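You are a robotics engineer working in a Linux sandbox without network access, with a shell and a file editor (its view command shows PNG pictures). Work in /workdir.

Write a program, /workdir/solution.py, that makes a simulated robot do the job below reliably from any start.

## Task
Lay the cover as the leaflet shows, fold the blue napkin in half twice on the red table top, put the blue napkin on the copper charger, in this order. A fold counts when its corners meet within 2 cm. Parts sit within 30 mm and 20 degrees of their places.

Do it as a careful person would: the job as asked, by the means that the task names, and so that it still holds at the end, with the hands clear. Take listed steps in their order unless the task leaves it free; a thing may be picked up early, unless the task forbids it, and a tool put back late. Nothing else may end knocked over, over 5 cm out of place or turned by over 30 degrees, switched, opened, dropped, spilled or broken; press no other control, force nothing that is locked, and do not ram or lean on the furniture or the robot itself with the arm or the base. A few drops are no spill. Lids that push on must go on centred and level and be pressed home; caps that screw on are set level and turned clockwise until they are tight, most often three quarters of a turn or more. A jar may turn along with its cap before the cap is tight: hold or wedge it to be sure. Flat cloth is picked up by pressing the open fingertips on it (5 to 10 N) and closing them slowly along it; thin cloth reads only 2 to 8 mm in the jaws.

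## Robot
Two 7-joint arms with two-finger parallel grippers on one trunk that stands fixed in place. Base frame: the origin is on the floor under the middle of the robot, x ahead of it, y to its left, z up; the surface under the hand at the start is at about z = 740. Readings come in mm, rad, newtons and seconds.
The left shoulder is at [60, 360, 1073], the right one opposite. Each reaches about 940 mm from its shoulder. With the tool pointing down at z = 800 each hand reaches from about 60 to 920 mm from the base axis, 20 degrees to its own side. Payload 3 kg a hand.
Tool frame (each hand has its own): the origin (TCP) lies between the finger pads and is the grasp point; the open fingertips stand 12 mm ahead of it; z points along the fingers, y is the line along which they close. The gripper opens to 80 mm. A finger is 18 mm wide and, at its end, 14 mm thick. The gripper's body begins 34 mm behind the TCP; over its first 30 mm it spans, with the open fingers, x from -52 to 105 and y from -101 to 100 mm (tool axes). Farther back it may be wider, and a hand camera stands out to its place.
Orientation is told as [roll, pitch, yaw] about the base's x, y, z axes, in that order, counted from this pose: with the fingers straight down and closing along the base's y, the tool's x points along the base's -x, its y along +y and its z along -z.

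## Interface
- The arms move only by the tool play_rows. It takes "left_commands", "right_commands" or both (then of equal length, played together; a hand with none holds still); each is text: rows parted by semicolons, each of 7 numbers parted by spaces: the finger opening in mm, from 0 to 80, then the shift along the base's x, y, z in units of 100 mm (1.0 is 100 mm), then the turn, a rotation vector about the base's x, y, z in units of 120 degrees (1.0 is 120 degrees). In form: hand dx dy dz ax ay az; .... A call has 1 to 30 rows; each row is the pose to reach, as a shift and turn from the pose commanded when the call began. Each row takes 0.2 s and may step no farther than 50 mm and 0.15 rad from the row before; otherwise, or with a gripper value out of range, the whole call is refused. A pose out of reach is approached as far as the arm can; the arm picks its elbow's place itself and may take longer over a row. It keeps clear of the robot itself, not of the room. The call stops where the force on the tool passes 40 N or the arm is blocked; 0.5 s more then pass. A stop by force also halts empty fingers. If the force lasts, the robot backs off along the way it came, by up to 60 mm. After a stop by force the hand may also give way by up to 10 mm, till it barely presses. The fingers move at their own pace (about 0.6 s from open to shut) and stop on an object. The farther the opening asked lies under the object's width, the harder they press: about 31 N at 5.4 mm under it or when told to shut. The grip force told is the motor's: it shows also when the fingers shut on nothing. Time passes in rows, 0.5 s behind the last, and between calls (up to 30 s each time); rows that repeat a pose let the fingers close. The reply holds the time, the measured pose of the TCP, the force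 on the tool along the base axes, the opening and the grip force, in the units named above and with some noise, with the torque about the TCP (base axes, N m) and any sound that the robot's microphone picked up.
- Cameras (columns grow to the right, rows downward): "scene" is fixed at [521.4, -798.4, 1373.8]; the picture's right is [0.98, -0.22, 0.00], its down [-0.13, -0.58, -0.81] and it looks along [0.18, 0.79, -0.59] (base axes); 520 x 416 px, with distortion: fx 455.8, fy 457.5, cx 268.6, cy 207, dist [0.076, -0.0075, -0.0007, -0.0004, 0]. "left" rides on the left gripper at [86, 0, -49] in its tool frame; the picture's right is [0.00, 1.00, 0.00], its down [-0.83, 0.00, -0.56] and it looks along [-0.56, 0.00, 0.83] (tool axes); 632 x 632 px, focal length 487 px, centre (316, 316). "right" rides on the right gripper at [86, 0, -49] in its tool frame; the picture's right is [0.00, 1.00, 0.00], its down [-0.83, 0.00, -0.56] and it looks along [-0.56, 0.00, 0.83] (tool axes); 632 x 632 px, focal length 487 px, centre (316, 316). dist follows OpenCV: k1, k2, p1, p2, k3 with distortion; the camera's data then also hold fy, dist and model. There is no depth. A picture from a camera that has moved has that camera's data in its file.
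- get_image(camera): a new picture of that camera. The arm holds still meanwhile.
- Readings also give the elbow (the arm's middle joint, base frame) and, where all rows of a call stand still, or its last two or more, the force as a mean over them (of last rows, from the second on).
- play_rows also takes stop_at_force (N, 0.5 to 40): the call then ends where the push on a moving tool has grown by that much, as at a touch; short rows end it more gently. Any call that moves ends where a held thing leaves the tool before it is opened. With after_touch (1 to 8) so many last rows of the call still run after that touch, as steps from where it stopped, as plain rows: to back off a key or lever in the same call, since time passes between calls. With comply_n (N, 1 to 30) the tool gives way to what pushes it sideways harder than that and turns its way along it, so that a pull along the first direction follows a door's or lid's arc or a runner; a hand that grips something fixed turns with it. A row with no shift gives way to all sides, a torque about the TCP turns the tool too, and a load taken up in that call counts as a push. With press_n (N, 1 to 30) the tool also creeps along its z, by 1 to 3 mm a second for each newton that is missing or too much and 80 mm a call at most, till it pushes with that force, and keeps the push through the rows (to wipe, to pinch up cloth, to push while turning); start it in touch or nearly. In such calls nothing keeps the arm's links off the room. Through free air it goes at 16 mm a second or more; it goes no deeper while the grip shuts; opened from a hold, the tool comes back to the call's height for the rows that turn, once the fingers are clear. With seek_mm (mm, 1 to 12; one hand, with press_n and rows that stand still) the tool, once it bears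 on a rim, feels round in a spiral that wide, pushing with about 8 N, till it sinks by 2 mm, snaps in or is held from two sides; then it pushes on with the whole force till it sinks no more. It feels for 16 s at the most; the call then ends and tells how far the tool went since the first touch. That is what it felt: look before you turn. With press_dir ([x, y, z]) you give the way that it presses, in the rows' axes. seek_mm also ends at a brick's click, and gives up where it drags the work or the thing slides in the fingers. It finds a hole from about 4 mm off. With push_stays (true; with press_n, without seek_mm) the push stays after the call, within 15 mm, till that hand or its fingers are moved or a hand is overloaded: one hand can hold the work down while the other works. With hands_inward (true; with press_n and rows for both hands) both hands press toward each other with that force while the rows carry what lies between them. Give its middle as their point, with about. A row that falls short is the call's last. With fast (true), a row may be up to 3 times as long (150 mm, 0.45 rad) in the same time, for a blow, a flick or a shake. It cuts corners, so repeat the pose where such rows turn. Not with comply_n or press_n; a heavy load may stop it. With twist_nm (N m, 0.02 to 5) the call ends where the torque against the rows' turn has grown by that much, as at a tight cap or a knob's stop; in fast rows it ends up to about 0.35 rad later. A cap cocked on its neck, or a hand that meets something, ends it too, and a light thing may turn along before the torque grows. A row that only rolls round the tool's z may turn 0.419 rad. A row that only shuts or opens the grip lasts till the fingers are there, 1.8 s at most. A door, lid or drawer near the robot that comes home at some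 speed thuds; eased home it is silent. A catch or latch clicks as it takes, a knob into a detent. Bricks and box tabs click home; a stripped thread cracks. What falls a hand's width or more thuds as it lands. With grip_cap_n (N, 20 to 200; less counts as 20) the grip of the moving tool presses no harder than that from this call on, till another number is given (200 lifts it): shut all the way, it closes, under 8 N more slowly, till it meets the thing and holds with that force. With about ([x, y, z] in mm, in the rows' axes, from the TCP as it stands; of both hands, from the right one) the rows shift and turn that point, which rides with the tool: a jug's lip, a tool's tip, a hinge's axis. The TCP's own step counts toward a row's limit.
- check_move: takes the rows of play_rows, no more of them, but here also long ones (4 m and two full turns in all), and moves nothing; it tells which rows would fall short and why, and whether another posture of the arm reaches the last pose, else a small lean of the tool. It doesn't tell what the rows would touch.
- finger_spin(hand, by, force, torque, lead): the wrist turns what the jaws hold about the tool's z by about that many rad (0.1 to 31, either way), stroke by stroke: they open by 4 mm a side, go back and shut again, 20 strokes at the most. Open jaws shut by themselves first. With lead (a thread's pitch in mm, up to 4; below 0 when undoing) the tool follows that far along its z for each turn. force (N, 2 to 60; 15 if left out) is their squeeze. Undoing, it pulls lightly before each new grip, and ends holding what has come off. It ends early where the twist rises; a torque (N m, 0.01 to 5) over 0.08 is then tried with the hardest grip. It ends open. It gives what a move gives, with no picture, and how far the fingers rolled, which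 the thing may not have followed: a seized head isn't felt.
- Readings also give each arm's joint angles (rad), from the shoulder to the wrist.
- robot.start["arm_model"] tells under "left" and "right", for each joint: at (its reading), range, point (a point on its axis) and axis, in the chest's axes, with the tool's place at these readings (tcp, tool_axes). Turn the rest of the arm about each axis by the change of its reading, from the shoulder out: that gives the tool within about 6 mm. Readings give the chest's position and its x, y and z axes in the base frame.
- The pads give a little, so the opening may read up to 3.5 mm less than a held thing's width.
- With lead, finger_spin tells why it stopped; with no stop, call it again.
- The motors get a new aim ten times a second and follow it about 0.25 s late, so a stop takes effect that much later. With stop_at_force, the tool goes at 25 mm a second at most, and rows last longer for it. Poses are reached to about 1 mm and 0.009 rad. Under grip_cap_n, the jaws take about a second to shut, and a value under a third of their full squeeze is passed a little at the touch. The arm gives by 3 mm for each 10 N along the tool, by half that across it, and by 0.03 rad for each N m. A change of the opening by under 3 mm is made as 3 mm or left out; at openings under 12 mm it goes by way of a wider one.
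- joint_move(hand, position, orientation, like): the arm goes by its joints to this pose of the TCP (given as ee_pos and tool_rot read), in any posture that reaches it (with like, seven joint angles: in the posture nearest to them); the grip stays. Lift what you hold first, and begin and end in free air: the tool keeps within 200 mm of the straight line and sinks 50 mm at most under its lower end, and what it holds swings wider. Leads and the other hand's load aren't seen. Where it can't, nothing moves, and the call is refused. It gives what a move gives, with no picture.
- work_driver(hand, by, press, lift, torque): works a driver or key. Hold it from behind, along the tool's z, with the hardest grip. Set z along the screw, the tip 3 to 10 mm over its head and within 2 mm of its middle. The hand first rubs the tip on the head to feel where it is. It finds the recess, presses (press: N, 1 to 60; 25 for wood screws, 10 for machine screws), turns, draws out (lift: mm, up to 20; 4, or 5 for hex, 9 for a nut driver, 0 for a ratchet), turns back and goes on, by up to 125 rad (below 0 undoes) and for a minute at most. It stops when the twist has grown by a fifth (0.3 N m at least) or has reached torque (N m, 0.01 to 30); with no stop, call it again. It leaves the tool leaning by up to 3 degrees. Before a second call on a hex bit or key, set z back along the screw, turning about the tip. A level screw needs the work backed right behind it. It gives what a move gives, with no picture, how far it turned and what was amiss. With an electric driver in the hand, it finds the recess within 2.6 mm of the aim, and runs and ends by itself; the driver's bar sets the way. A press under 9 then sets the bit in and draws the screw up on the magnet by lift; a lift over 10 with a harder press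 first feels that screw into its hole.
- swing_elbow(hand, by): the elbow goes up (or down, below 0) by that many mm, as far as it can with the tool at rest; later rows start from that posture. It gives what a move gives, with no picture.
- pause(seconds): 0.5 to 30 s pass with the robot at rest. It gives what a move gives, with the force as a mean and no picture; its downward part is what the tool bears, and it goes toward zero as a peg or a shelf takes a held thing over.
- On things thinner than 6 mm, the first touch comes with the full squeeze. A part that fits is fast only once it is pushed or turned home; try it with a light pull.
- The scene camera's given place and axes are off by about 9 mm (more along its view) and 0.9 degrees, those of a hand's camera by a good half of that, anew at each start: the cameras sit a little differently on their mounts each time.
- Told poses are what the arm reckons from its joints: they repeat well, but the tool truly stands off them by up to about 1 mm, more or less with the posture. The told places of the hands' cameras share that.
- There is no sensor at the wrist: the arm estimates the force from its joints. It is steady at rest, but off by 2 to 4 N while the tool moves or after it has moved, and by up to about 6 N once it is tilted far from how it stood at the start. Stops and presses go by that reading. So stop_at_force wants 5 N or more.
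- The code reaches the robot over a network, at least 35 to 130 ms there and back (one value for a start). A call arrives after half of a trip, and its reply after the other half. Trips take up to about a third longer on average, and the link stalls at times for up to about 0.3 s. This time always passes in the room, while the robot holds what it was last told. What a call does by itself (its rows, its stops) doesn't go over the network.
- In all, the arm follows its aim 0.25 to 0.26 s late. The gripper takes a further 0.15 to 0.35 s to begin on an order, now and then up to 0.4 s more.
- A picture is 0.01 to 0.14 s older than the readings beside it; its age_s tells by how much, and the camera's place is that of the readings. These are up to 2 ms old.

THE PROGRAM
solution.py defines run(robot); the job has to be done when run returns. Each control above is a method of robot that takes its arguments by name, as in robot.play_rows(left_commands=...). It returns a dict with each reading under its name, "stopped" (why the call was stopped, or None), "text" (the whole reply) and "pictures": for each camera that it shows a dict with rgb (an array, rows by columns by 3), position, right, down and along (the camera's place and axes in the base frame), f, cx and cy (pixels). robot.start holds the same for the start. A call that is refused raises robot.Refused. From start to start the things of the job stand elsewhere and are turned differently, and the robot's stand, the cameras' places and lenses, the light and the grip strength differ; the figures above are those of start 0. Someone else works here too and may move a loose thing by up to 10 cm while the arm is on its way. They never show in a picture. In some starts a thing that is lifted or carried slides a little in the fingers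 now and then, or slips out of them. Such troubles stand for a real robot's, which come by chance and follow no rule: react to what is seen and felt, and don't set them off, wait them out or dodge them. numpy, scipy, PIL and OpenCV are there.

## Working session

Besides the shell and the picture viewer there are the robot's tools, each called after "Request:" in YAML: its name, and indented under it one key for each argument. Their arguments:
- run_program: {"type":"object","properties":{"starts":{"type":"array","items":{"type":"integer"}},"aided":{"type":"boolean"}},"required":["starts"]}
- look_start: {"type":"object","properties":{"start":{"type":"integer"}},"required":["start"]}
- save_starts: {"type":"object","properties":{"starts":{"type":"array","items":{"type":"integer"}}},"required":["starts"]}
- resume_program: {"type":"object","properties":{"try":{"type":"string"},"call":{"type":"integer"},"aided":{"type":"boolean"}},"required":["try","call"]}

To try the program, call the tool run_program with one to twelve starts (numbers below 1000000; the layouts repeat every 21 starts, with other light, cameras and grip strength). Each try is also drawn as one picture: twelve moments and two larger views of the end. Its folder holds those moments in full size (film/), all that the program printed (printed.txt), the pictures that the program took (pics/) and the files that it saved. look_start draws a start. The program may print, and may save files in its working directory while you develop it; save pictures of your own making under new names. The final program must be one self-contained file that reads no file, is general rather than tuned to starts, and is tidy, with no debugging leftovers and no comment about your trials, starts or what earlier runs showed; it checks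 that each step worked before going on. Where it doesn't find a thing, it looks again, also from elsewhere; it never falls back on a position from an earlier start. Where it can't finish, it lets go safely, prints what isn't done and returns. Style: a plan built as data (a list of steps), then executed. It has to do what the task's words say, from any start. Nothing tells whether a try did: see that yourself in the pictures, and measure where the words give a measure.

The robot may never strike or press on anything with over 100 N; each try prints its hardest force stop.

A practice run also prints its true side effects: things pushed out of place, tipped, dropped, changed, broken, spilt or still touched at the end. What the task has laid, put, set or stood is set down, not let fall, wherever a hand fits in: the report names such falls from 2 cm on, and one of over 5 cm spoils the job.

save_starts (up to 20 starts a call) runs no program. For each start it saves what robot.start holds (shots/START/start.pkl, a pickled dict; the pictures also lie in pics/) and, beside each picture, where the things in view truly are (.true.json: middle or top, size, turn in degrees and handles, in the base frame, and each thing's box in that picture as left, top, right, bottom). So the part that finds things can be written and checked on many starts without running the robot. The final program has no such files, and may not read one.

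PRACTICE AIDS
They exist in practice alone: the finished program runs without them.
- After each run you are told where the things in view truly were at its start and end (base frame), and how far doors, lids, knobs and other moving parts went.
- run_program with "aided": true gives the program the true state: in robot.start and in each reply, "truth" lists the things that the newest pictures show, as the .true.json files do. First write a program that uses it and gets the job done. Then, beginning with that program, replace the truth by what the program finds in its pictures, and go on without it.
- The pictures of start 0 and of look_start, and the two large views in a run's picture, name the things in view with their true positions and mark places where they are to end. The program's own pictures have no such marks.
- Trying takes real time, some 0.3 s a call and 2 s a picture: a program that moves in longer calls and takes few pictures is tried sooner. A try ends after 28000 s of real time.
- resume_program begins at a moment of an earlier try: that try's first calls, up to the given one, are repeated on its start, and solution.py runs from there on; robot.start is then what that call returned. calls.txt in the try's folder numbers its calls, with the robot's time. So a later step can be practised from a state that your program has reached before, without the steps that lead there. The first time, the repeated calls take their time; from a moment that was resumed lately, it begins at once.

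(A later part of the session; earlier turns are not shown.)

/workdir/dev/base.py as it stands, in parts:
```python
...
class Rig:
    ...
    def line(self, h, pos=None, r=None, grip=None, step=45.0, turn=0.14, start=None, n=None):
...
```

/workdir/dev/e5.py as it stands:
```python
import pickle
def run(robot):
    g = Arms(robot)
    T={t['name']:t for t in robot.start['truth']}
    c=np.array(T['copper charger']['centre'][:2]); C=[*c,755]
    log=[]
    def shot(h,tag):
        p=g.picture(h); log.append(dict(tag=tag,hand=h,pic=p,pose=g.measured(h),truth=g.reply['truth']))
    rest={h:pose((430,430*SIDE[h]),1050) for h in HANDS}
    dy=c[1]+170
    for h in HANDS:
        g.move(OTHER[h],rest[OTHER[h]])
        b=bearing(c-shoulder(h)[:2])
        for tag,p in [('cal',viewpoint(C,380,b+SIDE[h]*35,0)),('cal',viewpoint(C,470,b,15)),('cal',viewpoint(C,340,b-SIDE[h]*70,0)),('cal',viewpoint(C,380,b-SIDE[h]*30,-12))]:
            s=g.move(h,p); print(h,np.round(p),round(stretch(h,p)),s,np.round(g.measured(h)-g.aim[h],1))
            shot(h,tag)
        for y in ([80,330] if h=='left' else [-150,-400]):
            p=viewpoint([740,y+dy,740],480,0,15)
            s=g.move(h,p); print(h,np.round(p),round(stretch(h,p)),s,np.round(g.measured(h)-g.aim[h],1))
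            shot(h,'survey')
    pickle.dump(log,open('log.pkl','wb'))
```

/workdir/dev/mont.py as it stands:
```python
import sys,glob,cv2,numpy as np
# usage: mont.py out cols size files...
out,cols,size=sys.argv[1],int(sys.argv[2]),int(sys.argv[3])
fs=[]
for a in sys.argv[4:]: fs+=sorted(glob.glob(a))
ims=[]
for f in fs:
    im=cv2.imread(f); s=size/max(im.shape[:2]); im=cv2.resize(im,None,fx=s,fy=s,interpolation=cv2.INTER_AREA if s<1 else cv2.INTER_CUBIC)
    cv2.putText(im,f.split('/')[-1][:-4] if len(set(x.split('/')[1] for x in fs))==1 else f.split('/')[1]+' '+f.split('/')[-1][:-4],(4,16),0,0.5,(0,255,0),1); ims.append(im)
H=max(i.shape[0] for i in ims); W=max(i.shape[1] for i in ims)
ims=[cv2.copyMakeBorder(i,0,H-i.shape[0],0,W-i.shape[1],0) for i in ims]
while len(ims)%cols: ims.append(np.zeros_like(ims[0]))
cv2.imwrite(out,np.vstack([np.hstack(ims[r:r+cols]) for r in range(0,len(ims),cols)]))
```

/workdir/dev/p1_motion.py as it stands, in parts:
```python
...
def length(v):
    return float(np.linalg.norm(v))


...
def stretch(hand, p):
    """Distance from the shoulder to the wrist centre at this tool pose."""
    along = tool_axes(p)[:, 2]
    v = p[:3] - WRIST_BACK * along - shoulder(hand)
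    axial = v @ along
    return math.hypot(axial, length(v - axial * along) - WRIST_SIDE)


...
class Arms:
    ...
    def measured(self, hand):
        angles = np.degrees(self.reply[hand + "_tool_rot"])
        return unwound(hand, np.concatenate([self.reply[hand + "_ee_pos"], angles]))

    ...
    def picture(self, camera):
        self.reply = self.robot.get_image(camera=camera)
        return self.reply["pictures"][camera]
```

Request:
run_program:
  starts: [7,14,3,11,15,17,8,12]
  aided: true

```text
start 7: the program crashed; ended at 5 s after 3 calls; force stops 0; side effects: none; picture: runs/007_start7/film.png
truly, at the start (base frame, mm): dessert fork middle [855.0, 374.0, 746.0], turned -95.0 degrees; dessert spoon middle [741.0, 402.0, 747.0], turned -103.0 degrees; blue shot glass middle [840.0, 229.0, 774.0], turned -97.0 degrees; pink favour box middle [871.0, -311.0, 761.0], turned -49.0 degrees; gold tea light middle [731.0, 202.0, 755.0], turned -123.0 degrees; blue napkin middle [588.0, 320.0, 758.0], its own corners [[619.0, 405.0, 742.0], [673.0, 274.0, 741.0], [638.0, 204.0, 741.0], [505.0, 328.0, 741.0]], 29% lying open; red table top top [810.0, 100.0, 740.0], turned -90.0 degrees; cover charger top [650.0, -70.0, 745.0], turned -90.0 degrees; copper charger middle [650.0, -70.0, 747.0], turned -90.0 degrees
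truly, at the end (base frame, mm): dessert fork middle [855.0, 374.0, 746.0], turned -95.0 degrees; dessert spoon middle [741.0, 402.0, 747.0], turned -103.0 degrees; blue shot glass middle [840.0, 229.0, 774.0], turned -97.0 degrees; pink favour box middle [871.0, -311.0, 761.0], turned -49.0 degrees; gold tea light middle [731.0, 202.0, 755.0], turned -123.0 degrees; blue napkin middle [588.0, 320.0, 758.0], its own corners [[619.0, 405.0, 742.0], [673.0, 274.0, 741.0], [638.0, 204.0, 741.0], [505.0, 328.0, 741.0]], 29% lying open; red table top top [810.0, 100.0, 740.0], turned -90.0 degrees; cover charger top [650.0, -70.0, 745.0], turned -90.0 degrees; copper charger middle [650.0, -70.0, 747.0], turned -90.0 degrees
left [ 5.22e+02 -6.80e+01  1.02e+03  0.00e+00  0.00e+00 -1.00e+00] 563 None [-0.4 -1.  -0.2 -0.2  0.1 -0.1]
Traceback (most recent call last):
  File "solution.py", line 186, in run
    shot(h,tag)
    ~~~~^^^^^^^
  File "solution.py", line 178, in shot
    p=g.picture(h); log.append(dict(tag=tag,hand=h,pic=p,pose=g.measured(h),truth=g.reply['truth']))
                                                              ~~~~~~~~~~^^^
  File "solution.py", line 114, in measured
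    angles = np.degrees(self.reply[hand + "_tool_rot"])
                        ~~~~~~~~~~^^^^^^^^^^^^^^^^^^^^
KeyError: 'left_tool_rot'

start 14: the program crashed; ended at 4 s after 3 calls; force stops 0; side effects: none; picture: runs/007_start14/film.png
truly, at the start (base frame, mm): dessert fork middle [823.0, 237.0, 746.0], turned -71.0 degrees; dessert spoon middle [727.0, 195.0, 747.0], turned -85.0 degrees; blue shot glass middle [734.0, 10.0, 774.0], turned -78.0 degrees; pink favour box middle [896.0, -380.0, 761.0], turned -64.0 degrees; gold tea light middle [732.0, -69.0, 755.0], turned -70.0 degrees; blue napkin middle [588.0, 120.0, 758.0], its own corners [[619.0, 205.0, 742.0], [673.0, 74.0, 741.0], [638.0, 4.0, 741.0], [505.0, 128.0, 741.0]], 29% lying open; red table top top [810.0, -100.0, 740.0], turned -90.0 degrees; cover charger top [650.0, -270.0, 745.0], turned -90.0 degrees; copper charger middle [650.0, -270.0, 747.0], turned -90.0 degrees
truly, at the end (base frame, mm): dessert fork middle [823.0, 237.0, 746.0], turned -71.0 degrees; dessert spoon middle [727.0, 195.0, 747.0], turned -85.0 degrees; blue shot glass middle [734.0, 10.0, 774.0], turned -78.0 degrees; pink favour box middle [896.0, -380.0, 761.0], turned -64.0 degrees; gold tea light middle [732.0, -69.0, 755.0], turned -70.0 degrees; blue napkin middle [588.0, 120.0, 758.0], its own corners [[619.0, 205.0, 742.0], [673.0, 74.0, 741.0], [638.0, 4.0, 741.0], [505.0, 128.0, 741.0]], 29% lying open; red table top top [810.0, -100.0, 740.0], turned -90.0 degrees; cover charger top [650.0, -270.0, 745.0], turned -90.0 degrees; copper charger middle [650.0, -270.0, 747.0], turned -90.0 degrees
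left [ 525. -244. 1020.    0.    0.  -12.] 692 None [-0.   0.1 -0.1  0.2  0.3 -0. ]
Traceback (most recent call last):
  File "solution.py", line 186, in run
    shot(h,tag)
    ~~~~^^^^^^^
  File "solution.py", line 178, in shot
    p=g.picture(h); log.append(dict(tag=tag,hand=h,pic=p,pose=g.measured(h),truth=g.reply['truth']))
                                                              ~~~~~~~~~~^^^
  File "solution.py", line 114, in measured
    angles = np.degrees(self.reply[hand + "_tool_rot"])
                        ~~~~~~~~~~^^^^^^^^^^^^^^^^^^^^
KeyError: 'left_tool_rot'

start 3: the program crashed; ended at 5 s after 3 calls; force stops 0; side effects: none; picture: runs/007_start3/film.png
truly, at the start (base frame, mm): dessert fork middle [827.0, 272.0, 746.0], turned -92.0 degrees; dessert spoon middle [762.0, 301.0, 747.0], turned -85.0 degrees; blue shot glass middle [733.0, 30.0, 774.0], turned -76.0 degrees; pink favour box middle [939.0, -376.0, 761.0], turned -44.0 degrees; gold tea light middle [699.0, 106.0, 755.0], turned -110.0 degrees; blue napkin middle [588.0, 220.0, 758.0], its own corners [[619.0, 304.0, 742.0], [673.0, 174.0, 741.0], [638.0, 104.0, 741.0], [505.0, 228.0, 741.0]], 29% lying open; red table top top [810.0, 0.0, 740.0], turned -90.0 degrees; cover charger top [650.0, -170.0, 745.0], turned -90.0 degrees; copper charger middle [650.0, -170.0, 747.0], turned -90.0 degrees; leaflet middle [1014.0, 5.0, 873.0], turned -101.0 degrees
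truly, at the end (base frame, mm): dessert fork middle [827.0, 272.0, 746.0], turned -92.0 degrees; dessert spoon middle [762.0, 301.0, 747.0], turned -85.0 degrees; blue shot glass middle [733.0, 30.0, 774.0], turned -76.0 degrees; pink favour box middle [939.0, -376.0, 761.0], turned -44.0 degrees; gold tea light middle [699.0, 106.0, 755.0], turned -110.0 degrees; blue napkin middle [588.0, 220.0, 758.0], its own corners [[619.0, 304.0, 742.0], [673.0, 174.0, 741.0], [638.0, 104.0, 741.0], [505.0, 228.0, 741.0]], 29% lying open; red table top top [810.0, 0.0, 740.0], turned -90.0 degrees; cover charger top [650.0, -170.0, 745.0], turned -90.0 degrees; copper charger middle [650.0, -170.0, 747.0], turned -90.0 degrees
left [ 523. -155. 1020.    0.    0.   -7.] 624 None [-0.6  0.5 -0.8  0.1  0.1  0.3]
Traceback (most recent call last):
  File "solution.py", line 186, in run
    shot(h,tag)
    ~~~~^^^^^^^
  File "solution.py", line 178, in shot
    p=g.picture(h); log.append(dict(tag=tag,hand=h,pic=p,pose=g.measured(h),truth=g.reply['truth']))
                                                              ~~~~~~~~~~^^^
  File "solution.py", line 114, in measured
    angles = np.degrees(self.reply[hand + "_tool_rot"])
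                        ~~~~~~~~~~^^^^^^^^^^^^^^^^^^^^
KeyError: 'left_tool_rot'

start 11: the program crashed; ended at 5 s after 3 calls; force stops 0; side effects: none; picture: runs/007_start11/film.png
truly, at the start (base frame, mm): dessert fork middle [902.0, 306.0, 746.0], turned -121.0 degrees; dessert spoon middle [773.0, 303.0, 747.0], turned -95.0 degrees; blue shot glass middle [764.0, 153.0, 774.0], turned -60.0 degrees; pink favour box middle [729.0, -399.0, 761.0], turned -93.0 degrees; gold tea light middle [748.0, 47.0, 755.0], turned -88.0 degrees; blue napkin middle [588.0, 220.0, 758.0], its own corners [[619.0, 304.0, 742.0], [673.0, 174.0, 741.0], [638.0, 104.0, 741.0], [505.0, 228.0, 741.0]], 29% lying open; red table top top [810.0, 0.0, 740.0], turned -90.0 degrees; cover charger top [650.0, -170.0, 745.0], turned -90.0 degrees; copper charger middle [650.0, -170.0, 747.0], turned -90.0 degrees; leaflet middle [1017.0, -13.0, 873.0], turned -95.0 degrees
truly, at the end (base frame, mm): dessert fork middle [902.0, 306.0, 746.0], turned -121.0 degrees; dessert spoon middle [773.0, 303.0, 747.0], turned -95.0 degrees; blue shot glass middle [764.0, 153.0, 774.0], turned -60.0 degrees; pink favour box middle [729.0, -399.0, 761.0], turned -93.0 degrees; gold tea light middle [748.0, 47.0, 755.0], turned -88.0 degrees; blue napkin middle [588.0, 220.0, 758.0], its own corners [[619.0, 304.0, 742.0], [673.0, 174.0, 741.0], [638.0, 104.0, 741.0], [505.0, 228.0, 741.0]], 29% lying open; red table top top [810.0, 0.0, 740.0], turned -90.0 degrees; cover charger top [650.0, -170.0, 745.0], turned -90.0 degrees; copper charger middle [650.0, -170.0, 747.0], turned -90.0 degrees
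left [ 523. -155. 1020.    0.    0.   -7.] 624 None [ 0.3  0.3 -0.3  0.2  0.1  0.2]
Traceback (most recent call last):
  File "solution.py", line 186, in run
    shot(h,tag)
    ~~~~^^^^^^^
  File "solution.py", line 178, in shot
    p=g.picture(h); log.append(dict(tag=tag,hand=h,pic=p,pose=g.measured(h),truth=g.reply['truth']))
                                                              ~~~~~~~~~~^^^
  File "solution.py", line 114, in measured
    angles = np.degrees(self.reply[hand + "_tool_rot"])
                        ~~~~~~~~~~^^^^^^^^^^^^^^^^^^^^
KeyError: 'left_tool_rot'

start 15: the program crashed; ended at 5 s after 3 calls; force stops 0; side effects: none; picture: runs/007_start15/film.png
truly, at the start (base frame, mm): dessert fork middle [820.0, 270.0, 746.0], turned -93.0 degrees; dessert spoon middle [899.0, 374.0, 747.0], turned -91.0 degrees; blue shot glass middle [742.0, 152.0, 774.0], turned -56.0 degrees; pink favour box middle [687.0, -308.0, 761.0], turned -95.0 degrees; gold tea light middle [821.0, 135.0, 755.0], turned -104.0 degrees; blue napkin middle [588.0, 320.0, 758.0], its own corners [[619.0, 404.0, 742.0], [673.0, 274.0, 741.0], [638.0, 204.0, 741.0], [505.0, 328.0, 741.0]], 29% lying open; red table top top [810.0, 100.0, 740.0], turned -90.0 degrees; cover charger top [650.0, -70.0, 745.0], turned -90.0 degrees; copper charger middle [650.0, -70.0, 747.0], turned -90.0 degrees; leaflet middle [1004.0, -42.0, 873.0], turned -95.0 degrees
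truly, at the end (base frame, mm): dessert fork middle [820.0, 270.0, 746.0], turned -93.0 degrees; dessert spoon middle [899.0, 374.0, 747.0], turned -91.0 degrees; blue shot glass middle [742.0, 152.0, 774.0], turned -56.0 degrees; pink favour box middle [687.0, -308.0, 761.0], turned -95.0 degrees; gold tea light middle [821.0, 135.0, 755.0], turned -104.0 degrees; blue napkin middle [588.0, 320.0, 758.0], its own corners [[619.0, 404.0, 742.0], [673.0, 274.0, 741.0], [638.0, 204.0, 741.0], [505.0, 328.0, 741.0]], 29% lying open; red table top top [810.0, 100.0, 740.0], turned -90.0 degrees; cover charger top [650.0, -70.0, 745.0], turned -90.0 degrees; copper charger middle [650.0, -70.0, 747.0], turned -90.0 degrees
left [ 5.22e+02 -6.80e+01  1.02e+03  0.00e+00  0.00e+00 -1.00e+00] 563 None [ 0.2  0.3 -0.4  0.4 -0.1  0.4]
Traceback (most recent call last):
  File "solution.py", line 186, in run
    shot(h,tag)
    ~~~~^^^^^^^
  File "solution.py", line 178, in shot
    p=g.picture(h); log.append(dict(tag=tag,hand=h,pic=p,pose=g.measured(h),truth=g.reply['truth']))
                                                              ~~~~~~~~~~^^^
  File "solution.py", line 114, in measured
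    angles = np.degrees(self.reply[hand + "_tool_rot"])
                        ~~~~~~~~~~^^^^^^^^^^^^^^^^^^^^
KeyError: 'left_tool_rot'

start 17: the program crashed; ended at 6 s after 3 calls; force stops 0; side effects: none; picture: runs/007_start17/film.png
truly, at the start (base frame, mm): dessert fork middle [882.0, 181.0, 746.0], turned -104.0 degrees; dessert spoon middle [756.0, 203.0, 747.0], turned -93.0 degrees; blue shot glass middle [702.0, 33.0, 774.0], turned -123.0 degrees; pink favour box middle [801.0, -474.0, 761.0], turned -84.0 degrees; gold tea light middle [785.0, -49.0, 755.0], turned -119.0 degrees; blue napkin middle [588.0, 120.0, 758.0], its own corners [[619.0, 204.0, 742.0], [673.0, 74.0, 741.0], [638.0, 4.0, 741.0], [505.0, 128.0, 741.0]], 29% lying open; red table top top [810.0, -100.0, 740.0], turned -90.0 degrees; cover charger top [650.0, -270.0, 745.0], turned -90.0 degrees; copper charger middle [650.0, -270.0, 747.0], turned -90.0 degrees; leaflet middle [1002.0, -268.0, 873.0], turned -88.0 degrees
truly, at the end (base frame, mm): blue shot glass middle [702.0, 33.0, 774.0], turned -123.0 degrees; pink favour box middle [801.0, -474.0, 761.0], turned -84.0 degrees; gold tea light middle [785.0, -49.0, 755.0], turned -119.0 degrees; blue napkin middle [588.0, 120.0, 758.0], its own corners [[619.0, 204.0, 742.0], [673.0, 74.0, 741.0], [638.0, 4.0, 741.0], [505.0, 128.0, 741.0]], 29% lying open; red table top top [810.0, -100.0, 740.0], turned -90.0 degrees; cover charger top [650.0, -270.0, 745.0], turned -90.0 degrees; copper charger middle [650.0, -270.0, 747.0], turned -90.0 degrees
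left [ 525. -244. 1020.    0.    0.  -12.] 692 None [0.4 1.1 0.3 0.2 0.  0.1]
Traceback (most recent call last):
  File "solution.py", line 186, in run
    shot(h,tag)
    ~~~~^^^^^^^
  File "solution.py", line 178, in shot
    p=g.picture(h); log.append(dict(tag=tag,hand=h,pic=p,pose=g.measured(h),truth=g.reply['truth']))
                                                              ~~~~~~~~~~^^^
  File "solution.py", line 114, in measured
    angles = np.degrees(self.reply[hand + "_tool_rot"])
                        ~~~~~~~~~~^^^^^^^^^^^^^^^^^^^^
KeyError: 'left_tool_rot'

start 8: the program crashed; ended at 6 s after 3 calls; force stops 0; side effects: none; picture: runs/007_start8/film.png
truly, at the start (base frame, mm): dessert fork middle [826.0, 331.0, 746.0], turned -89.0 degrees; dessert spoon middle [746.0, 268.0, 747.0], turned -106.0 degrees; blue shot glass middle [713.0, 27.0, 774.0], turned -128.0 degrees; pink favour box middle [733.0, -426.0, 761.0], turned -62.0 degrees; gold tea light middle [781.0, 112.0, 755.0], turned -70.0 degrees; blue napkin middle [588.0, 220.0, 758.0], its own corners [[619.0, 304.0, 742.0], [673.0, 174.0, 741.0], [638.0, 104.0, 741.0], [505.0, 228.0, 741.0]], 29% lying open; red table top top [810.0, 0.0, 740.0], turned -90.0 degrees; cover charger top [650.0, -170.0, 745.0], turned -90.0 degrees; copper charger middle [650.0, -170.0, 747.0], turned -90.0 degrees
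truly, at the end (base frame, mm): dessert fork middle [826.0, 331.0, 746.0], turned -89.0 degrees; dessert spoon middle [746.0, 268.0, 747.0], turned -106.0 degrees; blue shot glass middle [713.0, 27.0, 774.0], turned -128.0 degrees; pink favour box middle [733.0, -426.0, 761.0], turned -62.0 degrees; gold tea light middle [781.0, 112.0, 755.0], turned -70.0 degrees; blue napkin middle [588.0, 220.0, 758.0], its own corners [[619.0, 304.0, 742.0], [673.0, 174.0, 741.0], [638.0, 104.0, 741.0], [505.0, 228.0, 741.0]], 29% lying open; red table top top [810.0, 0.0, 740.0], turned -90.0 degrees; cover charger top [650.0, -170.0, 745.0], turned -90.0 degrees; copper charger middle [650.0, -170.0, 747.0], turned -90.0 degrees
left [ 523. -155. 1020.    0.    0.   -7.] 624 None [ 0.2 -0.  -0.4  0.   0.2  0.1]
Traceback (most recent call last):
  File "solution.py", line 186, in run
    shot(h,tag)
    ~~~~^^^^^^^
  File "solution.py", line 178, in shot
    p=g.picture(h); log.append(dict(tag=tag,hand=h,pic=p,pose=g.measured(h),truth=g.reply['truth']))
                                                              ~~~~~~~~~~^^^
  File "solution.py", line 114, in measured
    angles = np.degrees(self.reply[hand + "_tool_rot"])
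                        ~~~~~~~~~~^^^^^^^^^^^^^^^^^^^^
KeyError: 'left_tool_rot'

start 12: the program crashed; ended at 5 s after 3 calls; force stops 0; side effects: none; picture: runs/007_start12/film.png
truly, at the start (base frame, mm): dessert fork middle [841.0, 216.0, 746.0], turned -107.0 degrees; dessert spoon middle [721.0, 243.0, 747.0], turned -83.0 degrees; blue shot glass middle [703.0, 57.0, 774.0], turned -76.0 degrees; pink favour box middle [738.0, -407.0, 761.0], turned -91.0 degrees; gold tea light middle [803.0, 58.0, 755.0], turned -71.0 degrees; blue napkin middle [588.0, 220.0, 758.0], its own corners [[619.0, 305.0, 742.0], [673.0, 174.0, 741.0], [638.0, 104.0, 741.0], [505.0, 228.0, 741.0]], 29% lying open; red table top top [810.0, 0.0, 740.0], turned -90.0 degrees; cover charger top [650.0, -170.0, 745.0], turned -90.0 degrees; copper charger middle [650.0, -170.0, 747.0], turned -90.0 degrees
truly, at the end (base frame, mm): dessert fork middle [841.0, 216.0, 746.0], turned -107.0 degrees; dessert spoon middle [721.0, 243.0, 747.0], turned -83.0 degrees; blue shot glass middle [703.0, 57.0, 774.0], turned -76.0 degrees; pink favour box middle [738.0, -407.0, 761.0], turned -91.0 degrees; gold tea light middle [803.0, 58.0, 755.0], turned -71.0 degrees; blue napkin middle [588.0, 220.0, 758.0], its own corners [[619.0, 305.0, 742.0], [673.0, 174.0, 741.0], [638.0, 104.0, 741.0], [505.0, 228.0, 741.0]], 29% lying open; red table top top [810.0, 0.0, 740.0], turned -90.0 degrees; cover charger top [650.0, -170.0, 745.0], turned -90.0 degrees; copper charger middle [650.0, -170.0, 747.0], turned -90.0 degrees
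left [ 523. -155. 1020.    0.    0.   -7.] 624 None [-0.1 -0.2  0.1  0.   0.1  0.2]
Traceback (most recent call last):
  File "solution.py", line 186, in run
    shot(h,tag)
    ~~~~^^^^^^^
  File "solution.py", line 178, in shot
    p=g.picture(h); log.append(dict(tag=tag,hand=h,pic=p,pose=g.measured(h),truth=g.reply['truth']))
                                                              ~~~~~~~~~~^^^
  File "solution.py", line 114, in measured
    angles = np.degrees(self.reply[hand + "_tool_rot"])
                        ~~~~~~~~~~^^^^^^^^^^^^^^^^^^^^
KeyError: 'left_tool_rot'
```

```bash
cd /workdir; python3 - <<'EOF'
s=open('dev/p1_motion.py').read()
s=s.replace('''        self.reply = self.robot.get_image(camera=camera)
        return self.reply["pictures"][camera]
''','''        return self.robot.get_image(camera=camera)["pictures"][camera]
''')
open('dev/p1_motion.py','w').write(s)
s=open('dev/e5.py').read()
s=s.replace("p=g.picture(h); log.append(dict(tag=tag,hand=h,pic=p,pose=g.measured(h),truth=g.reply['truth']))","r=robot.get_image(camera=h); log.append(dict(tag=tag,hand=h,pic=r['pictures'][h],pose=g.measured(h),truth=r['truth']))")
s=s.replace("print(h,np.round(p),round(stretch(h,p)),s,np.round(g.measured(h)-g.aim[h],1))","(s or length(g.measured(h)-g.aim[h])>2.5) and print(h,np.round(p).tolist(),round(stretch(h,p)),s,np.round(g.measured(h)-g.aim[h],1))")
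open('dev/e5.py','w').write(s)
EOF
rm -rf runs/007*; cat dev/p1_motion.py dev/e5.py > solution.py
```

```text
(no output)
```

Request:
run_program:
  starts: [7,14,11,8]
  aided: true

```text
start 7: the program ran to its end; ended at 36 s after 26 calls; force stops 0; side effects: none; picture: runs/008_start7/film.png
truly, at the start (base frame, mm): dessert fork middle [855.0, 374.0, 746.0], turned -95.0 degrees; dessert spoon middle [741.0, 402.0, 747.0], turned -103.0 degrees; blue shot glass middle [840.0, 229.0, 774.0], turned -97.0 degrees; pink favour box middle [871.0, -311.0, 761.0], turned -49.0 degrees; gold tea light middle [731.0, 202.0, 755.0], turned -123.0 degrees; blue napkin middle [588.0, 320.0, 758.0], its own corners [[619.0, 405.0, 742.0], [673.0, 274.0, 741.0], [638.0, 204.0, 741.0], [505.0, 328.0, 741.0]], 29% lying open; red table top top [810.0, 100.0, 740.0], turned -90.0 degrees; cover charger top [650.0, -70.0, 745.0], turned -90.0 degrees; copper charger middle [650.0, -70.0, 747.0], turned -90.0 degrees
truly, at the end (base frame, mm): dessert fork middle [855.0, 374.0, 746.0], turned -95.0 degrees; dessert spoon middle [741.0, 402.0, 747.0], turned -103.0 degrees; blue shot glass middle [840.0, 229.0, 774.0], turned -97.0 degrees; pink favour box middle [871.0, -311.0, 761.0], turned -49.0 degrees; gold tea light middle [731.0, 202.0, 755.0], turned -123.0 degrees; blue napkin middle [588.0, 320.0, 758.0], its own corners [[619.0, 405.0, 742.0], [673.0, 274.0, 741.0], [638.0, 204.0, 741.0], [505.0, 328.0, 741.0]], 29% lying open; cover charger top [650.0, -70.0, 745.0], turned -90.0 degrees; copper charger middle [650.0, -70.0, 747.0], turned -90.0 degrees

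start 14: the program ran to its end; ended at 31 s after 26 calls; force stops 0; side effects: none; picture: runs/008_start14/film.png
truly, at the start (base frame, mm): dessert fork middle [823.0, 237.0, 746.0], turned -71.0 degrees; dessert spoon middle [727.0, 195.0, 747.0], turned -85.0 degrees; blue shot glass middle [734.0, 10.0, 774.0], turned -78.0 degrees; pink favour box middle [896.0, -380.0, 761.0], turned -64.0 degrees; gold tea light middle [732.0, -69.0, 755.0], turned -70.0 degrees; blue napkin middle [588.0, 120.0, 758.0], its own corners [[619.0, 205.0, 742.0], [673.0, 74.0, 741.0], [638.0, 4.0, 741.0], [505.0, 128.0, 741.0]], 29% lying open; red table top top [810.0, -100.0, 740.0], turned -90.0 degrees; cover charger top [650.0, -270.0, 745.0], turned -90.0 degrees; copper charger middle [650.0, -270.0, 747.0], turned -90.0 degrees
truly, at the end (base frame, mm): dessert fork middle [823.0, 237.0, 746.0], turned -71.0 degrees; dessert spoon middle [727.0, 195.0, 747.0], turned -85.0 degrees; blue shot glass middle [734.0, 10.0, 774.0], turned -78.0 degrees; pink favour box middle [896.0, -380.0, 761.0], turned -64.0 degrees; gold tea light middle [732.0, -69.0, 755.0], turned -70.0 degrees; blue napkin middle [588.0, 120.0, 758.0], its own corners [[619.0, 205.0, 742.0], [673.0, 74.0, 741.0], [638.0, 4.0, 741.0], [505.0, 128.0, 741.0]], 29% lying open; red table top top [810.0, -100.0, 740.0], turned -90.0 degrees; cover charger top [650.0, -270.0, 745.0], turned -90.0 degrees; copper charger middle [650.0, -270.0, 747.0], turned -90.0 degrees
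left [592.0, -209.0, 1129.0, 0.0, 15.0, -47.0] 798 None [-46.8 -23.7 -75.1  -0.2 -10.4  24.2]
left [698.0, -176.0, 987.0, 0.0, 0.0, -117.0] 755 None [-51.5 -23.5 -70.9  -6.   -8.6  26.7]
left [609.0, -95.0, 988.0, 0.0, -12.0, -77.0] 601 None [-51.7 -23.7 -70.3 -11.8  -7.4  28.2]
left [653.0, -20.0, 1124.0, 0.0, 15.0, 0.0] 717 None [-51.7 -24.5 -70.    0.9 -10.4  26.7]
left [653.0, 230.0, 1124.0, 0.0, 15.0, 0.0] 636 None [-51.7 -23.4 -70.8   0.6 -10.   26.4]

start 11: the program ran to its end; ended at 33 s after 26 calls; force stops 0; side effects: none; picture: runs/008_start11/film.png
truly, at the start (base frame, mm): dessert fork middle [902.0, 306.0, 746.0], turned -121.0 degrees; dessert spoon middle [773.0, 303.0, 747.0], turned -95.0 degrees; blue shot glass middle [764.0, 153.0, 774.0], turned -60.0 degrees; pink favour box middle [729.0, -399.0, 761.0], turned -93.0 degrees; gold tea light middle [748.0, 47.0, 755.0], turned -88.0 degrees; blue napkin middle [588.0, 220.0, 758.0], its own corners [[619.0, 304.0, 742.0], [673.0, 174.0, 741.0], [638.0, 104.0, 741.0], [505.0, 228.0, 741.0]], 29% lying open; red table top top [810.0, 0.0, 740.0], turned -90.0 degrees; cover charger top [650.0, -170.0, 745.0], turned -90.0 degrees; copper charger middle [650.0, -170.0, 747.0], turned -90.0 degrees; leaflet middle [1017.0, -13.0, 873.0], turned -95.0 degrees
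truly, at the end (base frame, mm): dessert fork middle [902.0, 306.0, 746.0], turned -121.0 degrees; dessert spoon middle [773.0, 303.0, 747.0], turned -95.0 degrees; blue shot glass middle [764.0, 153.0, 774.0], turned -60.0 degrees; pink favour box middle [729.0, -399.0, 761.0], turned -93.0 degrees; gold tea light middle [748.0, 47.0, 755.0], turned -88.0 degrees; blue napkin middle [588.0, 220.0, 758.0], its own corners [[619.0, 304.0, 742.0], [673.0, 174.0, 741.0], [638.0, 104.0, 741.0], [505.0, 228.0, 741.0]], 29% lying open; red table top top [810.0, 0.0, 740.0], turned -90.0 degrees; cover charger top [650.0, -170.0, 745.0], turned -90.0 degrees; copper charger middle [650.0, -170.0, 747.0], turned -90.0 degrees
left [587.0, -114.0, 1129.0, 0.0, 15.0, -42.0] 733 None [ -7.7  -4.1 -11.9   0.1  -1.7   3.7]
left [689.0, -72.0, 987.0, 0.0, 0.0, -112.0] 686 None [ -7.8  -3.8 -12.5  -0.9  -1.6   3.5]
left [594.0, 1.0, 988.0, 0.0, -12.0, -72.0] 533 None [ -7.1  -4.  -11.9  -1.5  -1.8   3.6]
left [653.0, 80.0, 1124.0, 0.0, 15.0, 0.0] 676 None [ -8.7  -4.2 -12.    0.   -1.8   3.5]
left [653.0, 330.0, 1124.0, 0.0, 15.0, 0.0] 625 None [ -8.2  -3.7 -11.1  -0.2  -1.8   3.5]

start 8: the program ran to its end; ended at 38 s after 26 calls; force stops 0; side effects: none; picture: runs/008_start8/film.png
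truly, at the start (base frame, mm): dessert fork middle [826.0, 331.0, 746.0], turned -89.0 degrees; dessert spoon middle [746.0, 268.0, 747.0], turned -106.0 degrees; blue shot glass middle [713.0, 27.0, 774.0], turned -128.0 degrees; pink favour box middle [733.0, -426.0, 761.0], turned -62.0 degrees; gold tea light middle [781.0, 112.0, 755.0], turned -70.0 degrees; blue napkin middle [588.0, 220.0, 758.0], its own corners [[619.0, 304.0, 742.0], [673.0, 174.0, 741.0], [638.0, 104.0, 741.0], [505.0, 228.0, 741.0]], 29% lying open; red table top top [810.0, 0.0, 740.0], turned -90.0 degrees; cover charger top [650.0, -170.0, 745.0], turned -90.0 degrees; copper charger middle [650.0, -170.0, 747.0], turned -90.0 degrees
truly, at the end (base frame, mm): dessert fork middle [826.0, 331.0, 746.0], turned -89.0 degrees; dessert spoon middle [746.0, 268.0, 747.0], turned -106.0 degrees; blue shot glass middle [713.0, 27.0, 774.0], turned -128.0 degrees; pink favour box middle [733.0, -426.0, 761.0], turned -62.0 degrees; gold tea light middle [781.0, 112.0, 755.0], turned -70.0 degrees; blue napkin middle [588.0, 220.0, 758.0], its own corners [[619.0, 304.0, 742.0], [673.0, 174.0, 741.0], [638.0, 104.0, 741.0], [505.0, 228.0, 741.0]], 29% lying open; cover charger top [650.0, -170.0, 745.0], turned -90.0 degrees; copper charger middle [650.0, -170.0, 747.0], turned -90.0 degrees
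left [587.0, -114.0, 1129.0, 0.0, 15.0, -42.0] 733 None [ -7.   -3.8 -11.5  -0.1  -1.7   3.6]
left [689.0, -72.0, 987.0, 0.0, 0.0, -112.0] 686 None [ -7.4  -3.9 -10.9  -1.   -1.8   3.6]
left [594.0, 1.0, 988.0, 0.0, -12.0, -72.0] 533 None [ -7.4  -3.6 -11.5  -1.8  -1.7   3.8]
left [653.0, 80.0, 1124.0, 0.0, 15.0, 0.0] 676 None [ -7.4  -4.5 -12.1   0.   -1.5   3.8]
left [653.0, 330.0, 1124.0, 0.0, 15.0, 0.0] 625 None [ -7.9  -3.8 -11.6  -0.2  -1.6   3.5]
```

```bash
cd /workdir; python3 dev/mont.py tmp/a.png 6 316 'runs/008_start7/pics/0[0-9][1-9]_[lr]*.png' 'runs/008_start7/pics/0[1-9]0_[lr]*.png' 'runs/008_start11/pics/0[0-9][1-9]_[lr]*.png'  'runs/008_start11/pics/0[1-9]0_[lr]*.png'
```

```text
(no output)
```

View /workdir/tmp/a.png

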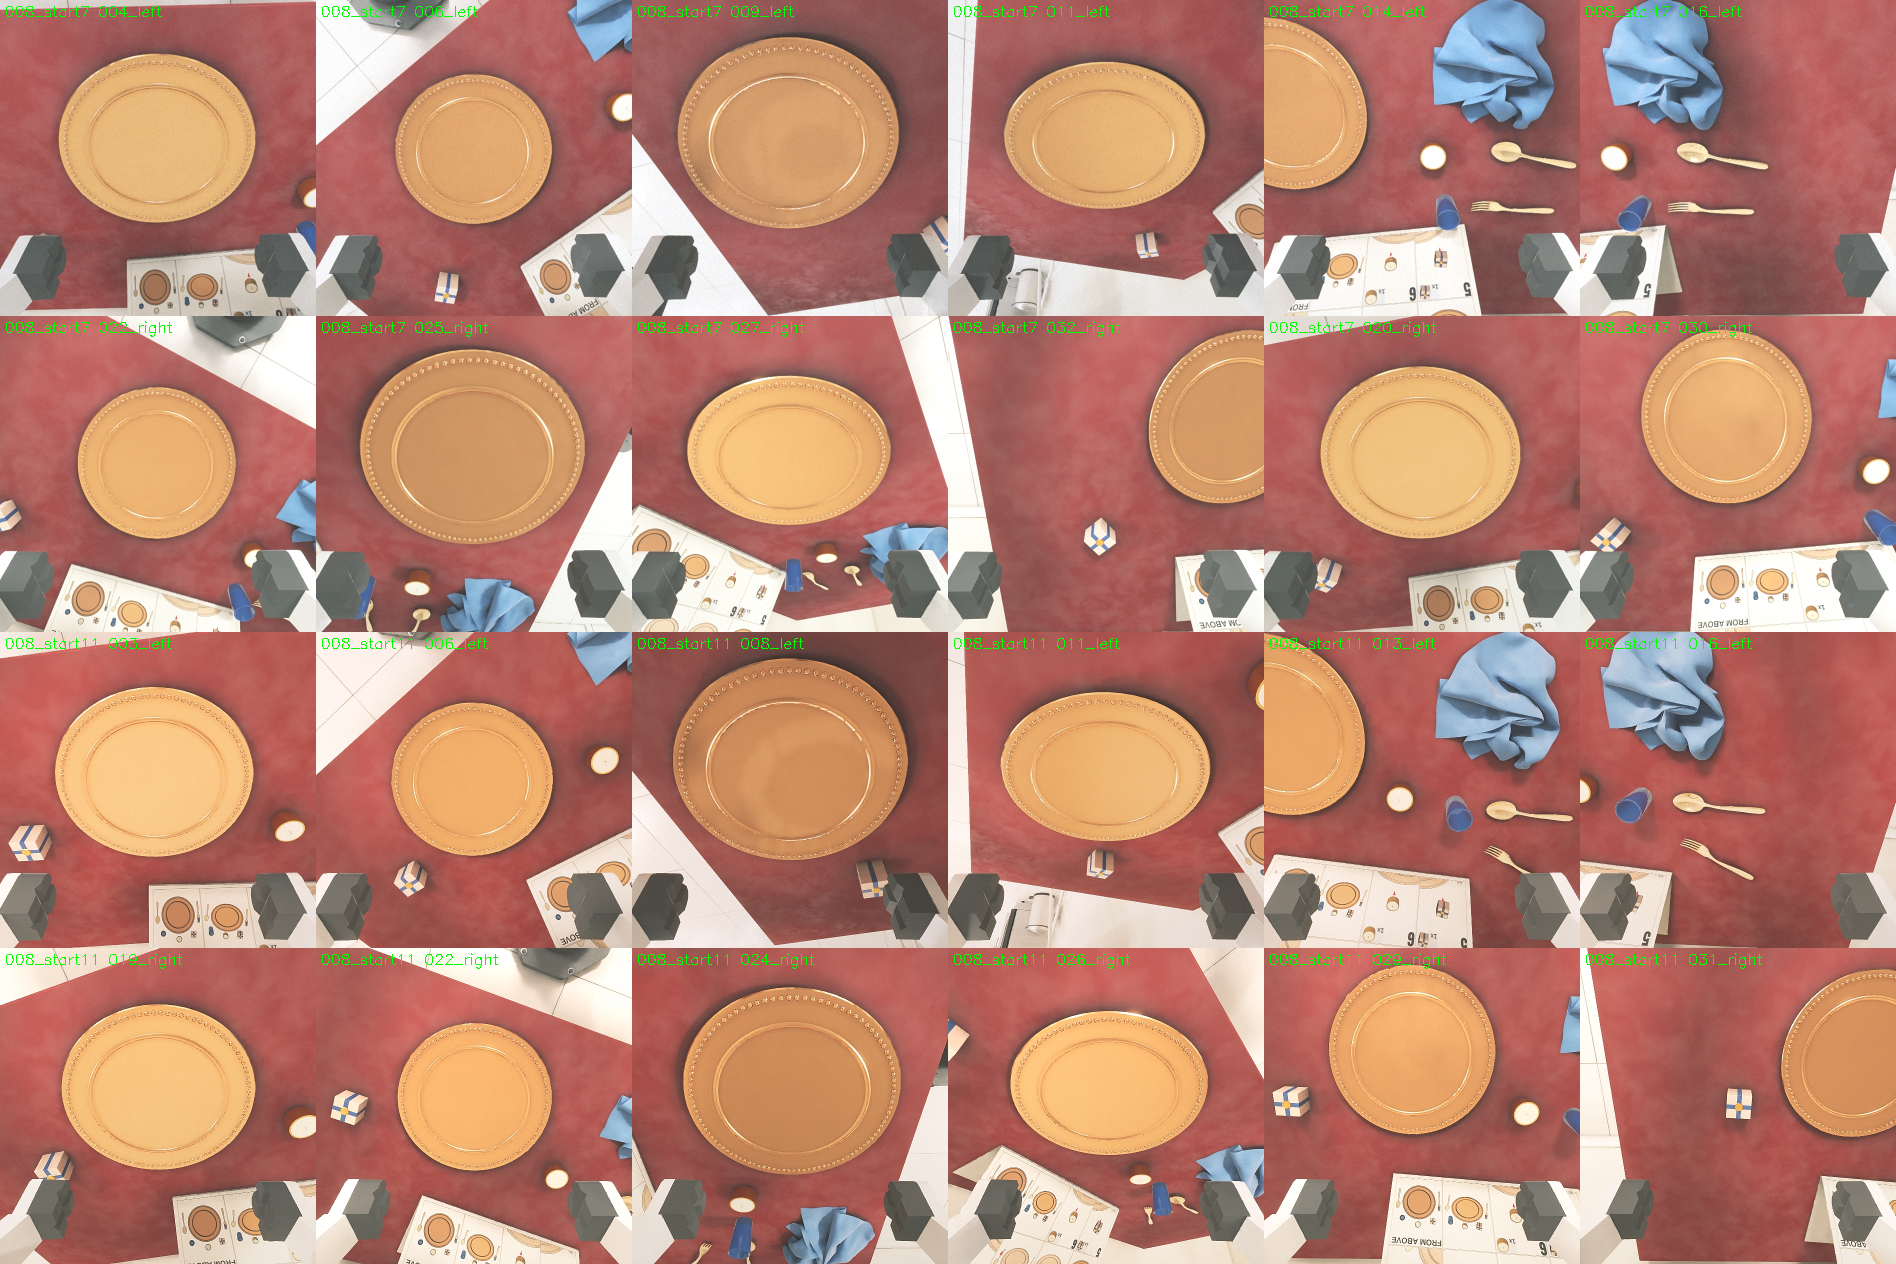

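```bash
cd /workdir; cat > tmp/col.py <<'EOF'
import cv2,numpy as np,glob
fs=sorted(glob.glob('shots/*/pics/000_left.png'))[:12]+sorted(glob.glob('shots/*/pics/000_right.png'))[:12]
tiles=[]
for f in fs:
    im=cv2.GaussianBlur(cv2.imread(f),(0,0),1.0).astype(np.float32)[:470]+4
    b,g,r=im[...,0].ravel(),im[...,1].ravel(),im[...,2].ravel()
    x=np.log(g/r); y=np.log(b/g)
    t=np.full((300,300,3),0,np.uint8)
    for v in np.arange(-1.25,1,0.25):
        cv2.line(t,(int((v+1.25)*150),0),(int((v+1.25)*150),299),(120,120,120) if abs(v)<.01 else (50,50,50))
        cv2.line(t,(0,int((1-v)*150)),(299,int((1-v)*150)),(120,120,120) if abs(v)<.01 else (50,50,50))
    X=np.clip((x+1.25)*150,0,299).astype(int);Y=np.clip((1-y)*150,0,299).astype(int)
    H=np.zeros((300,300)); np.add.at(H,(Y,X),1)
    ok=H[Y,X]>=4
    t[Y[ok],X[ok]]=np.clip(im.reshape(-1,3)[ok],0,255)
    tiles.append(t)
cv2.imwrite('tmp/a.png',np.vstack([np.hstack(tiles[i:i+6]) for i in range(0,24,6)]))
EOF
python3 tmp/col.py
```

```text
(no output)
```

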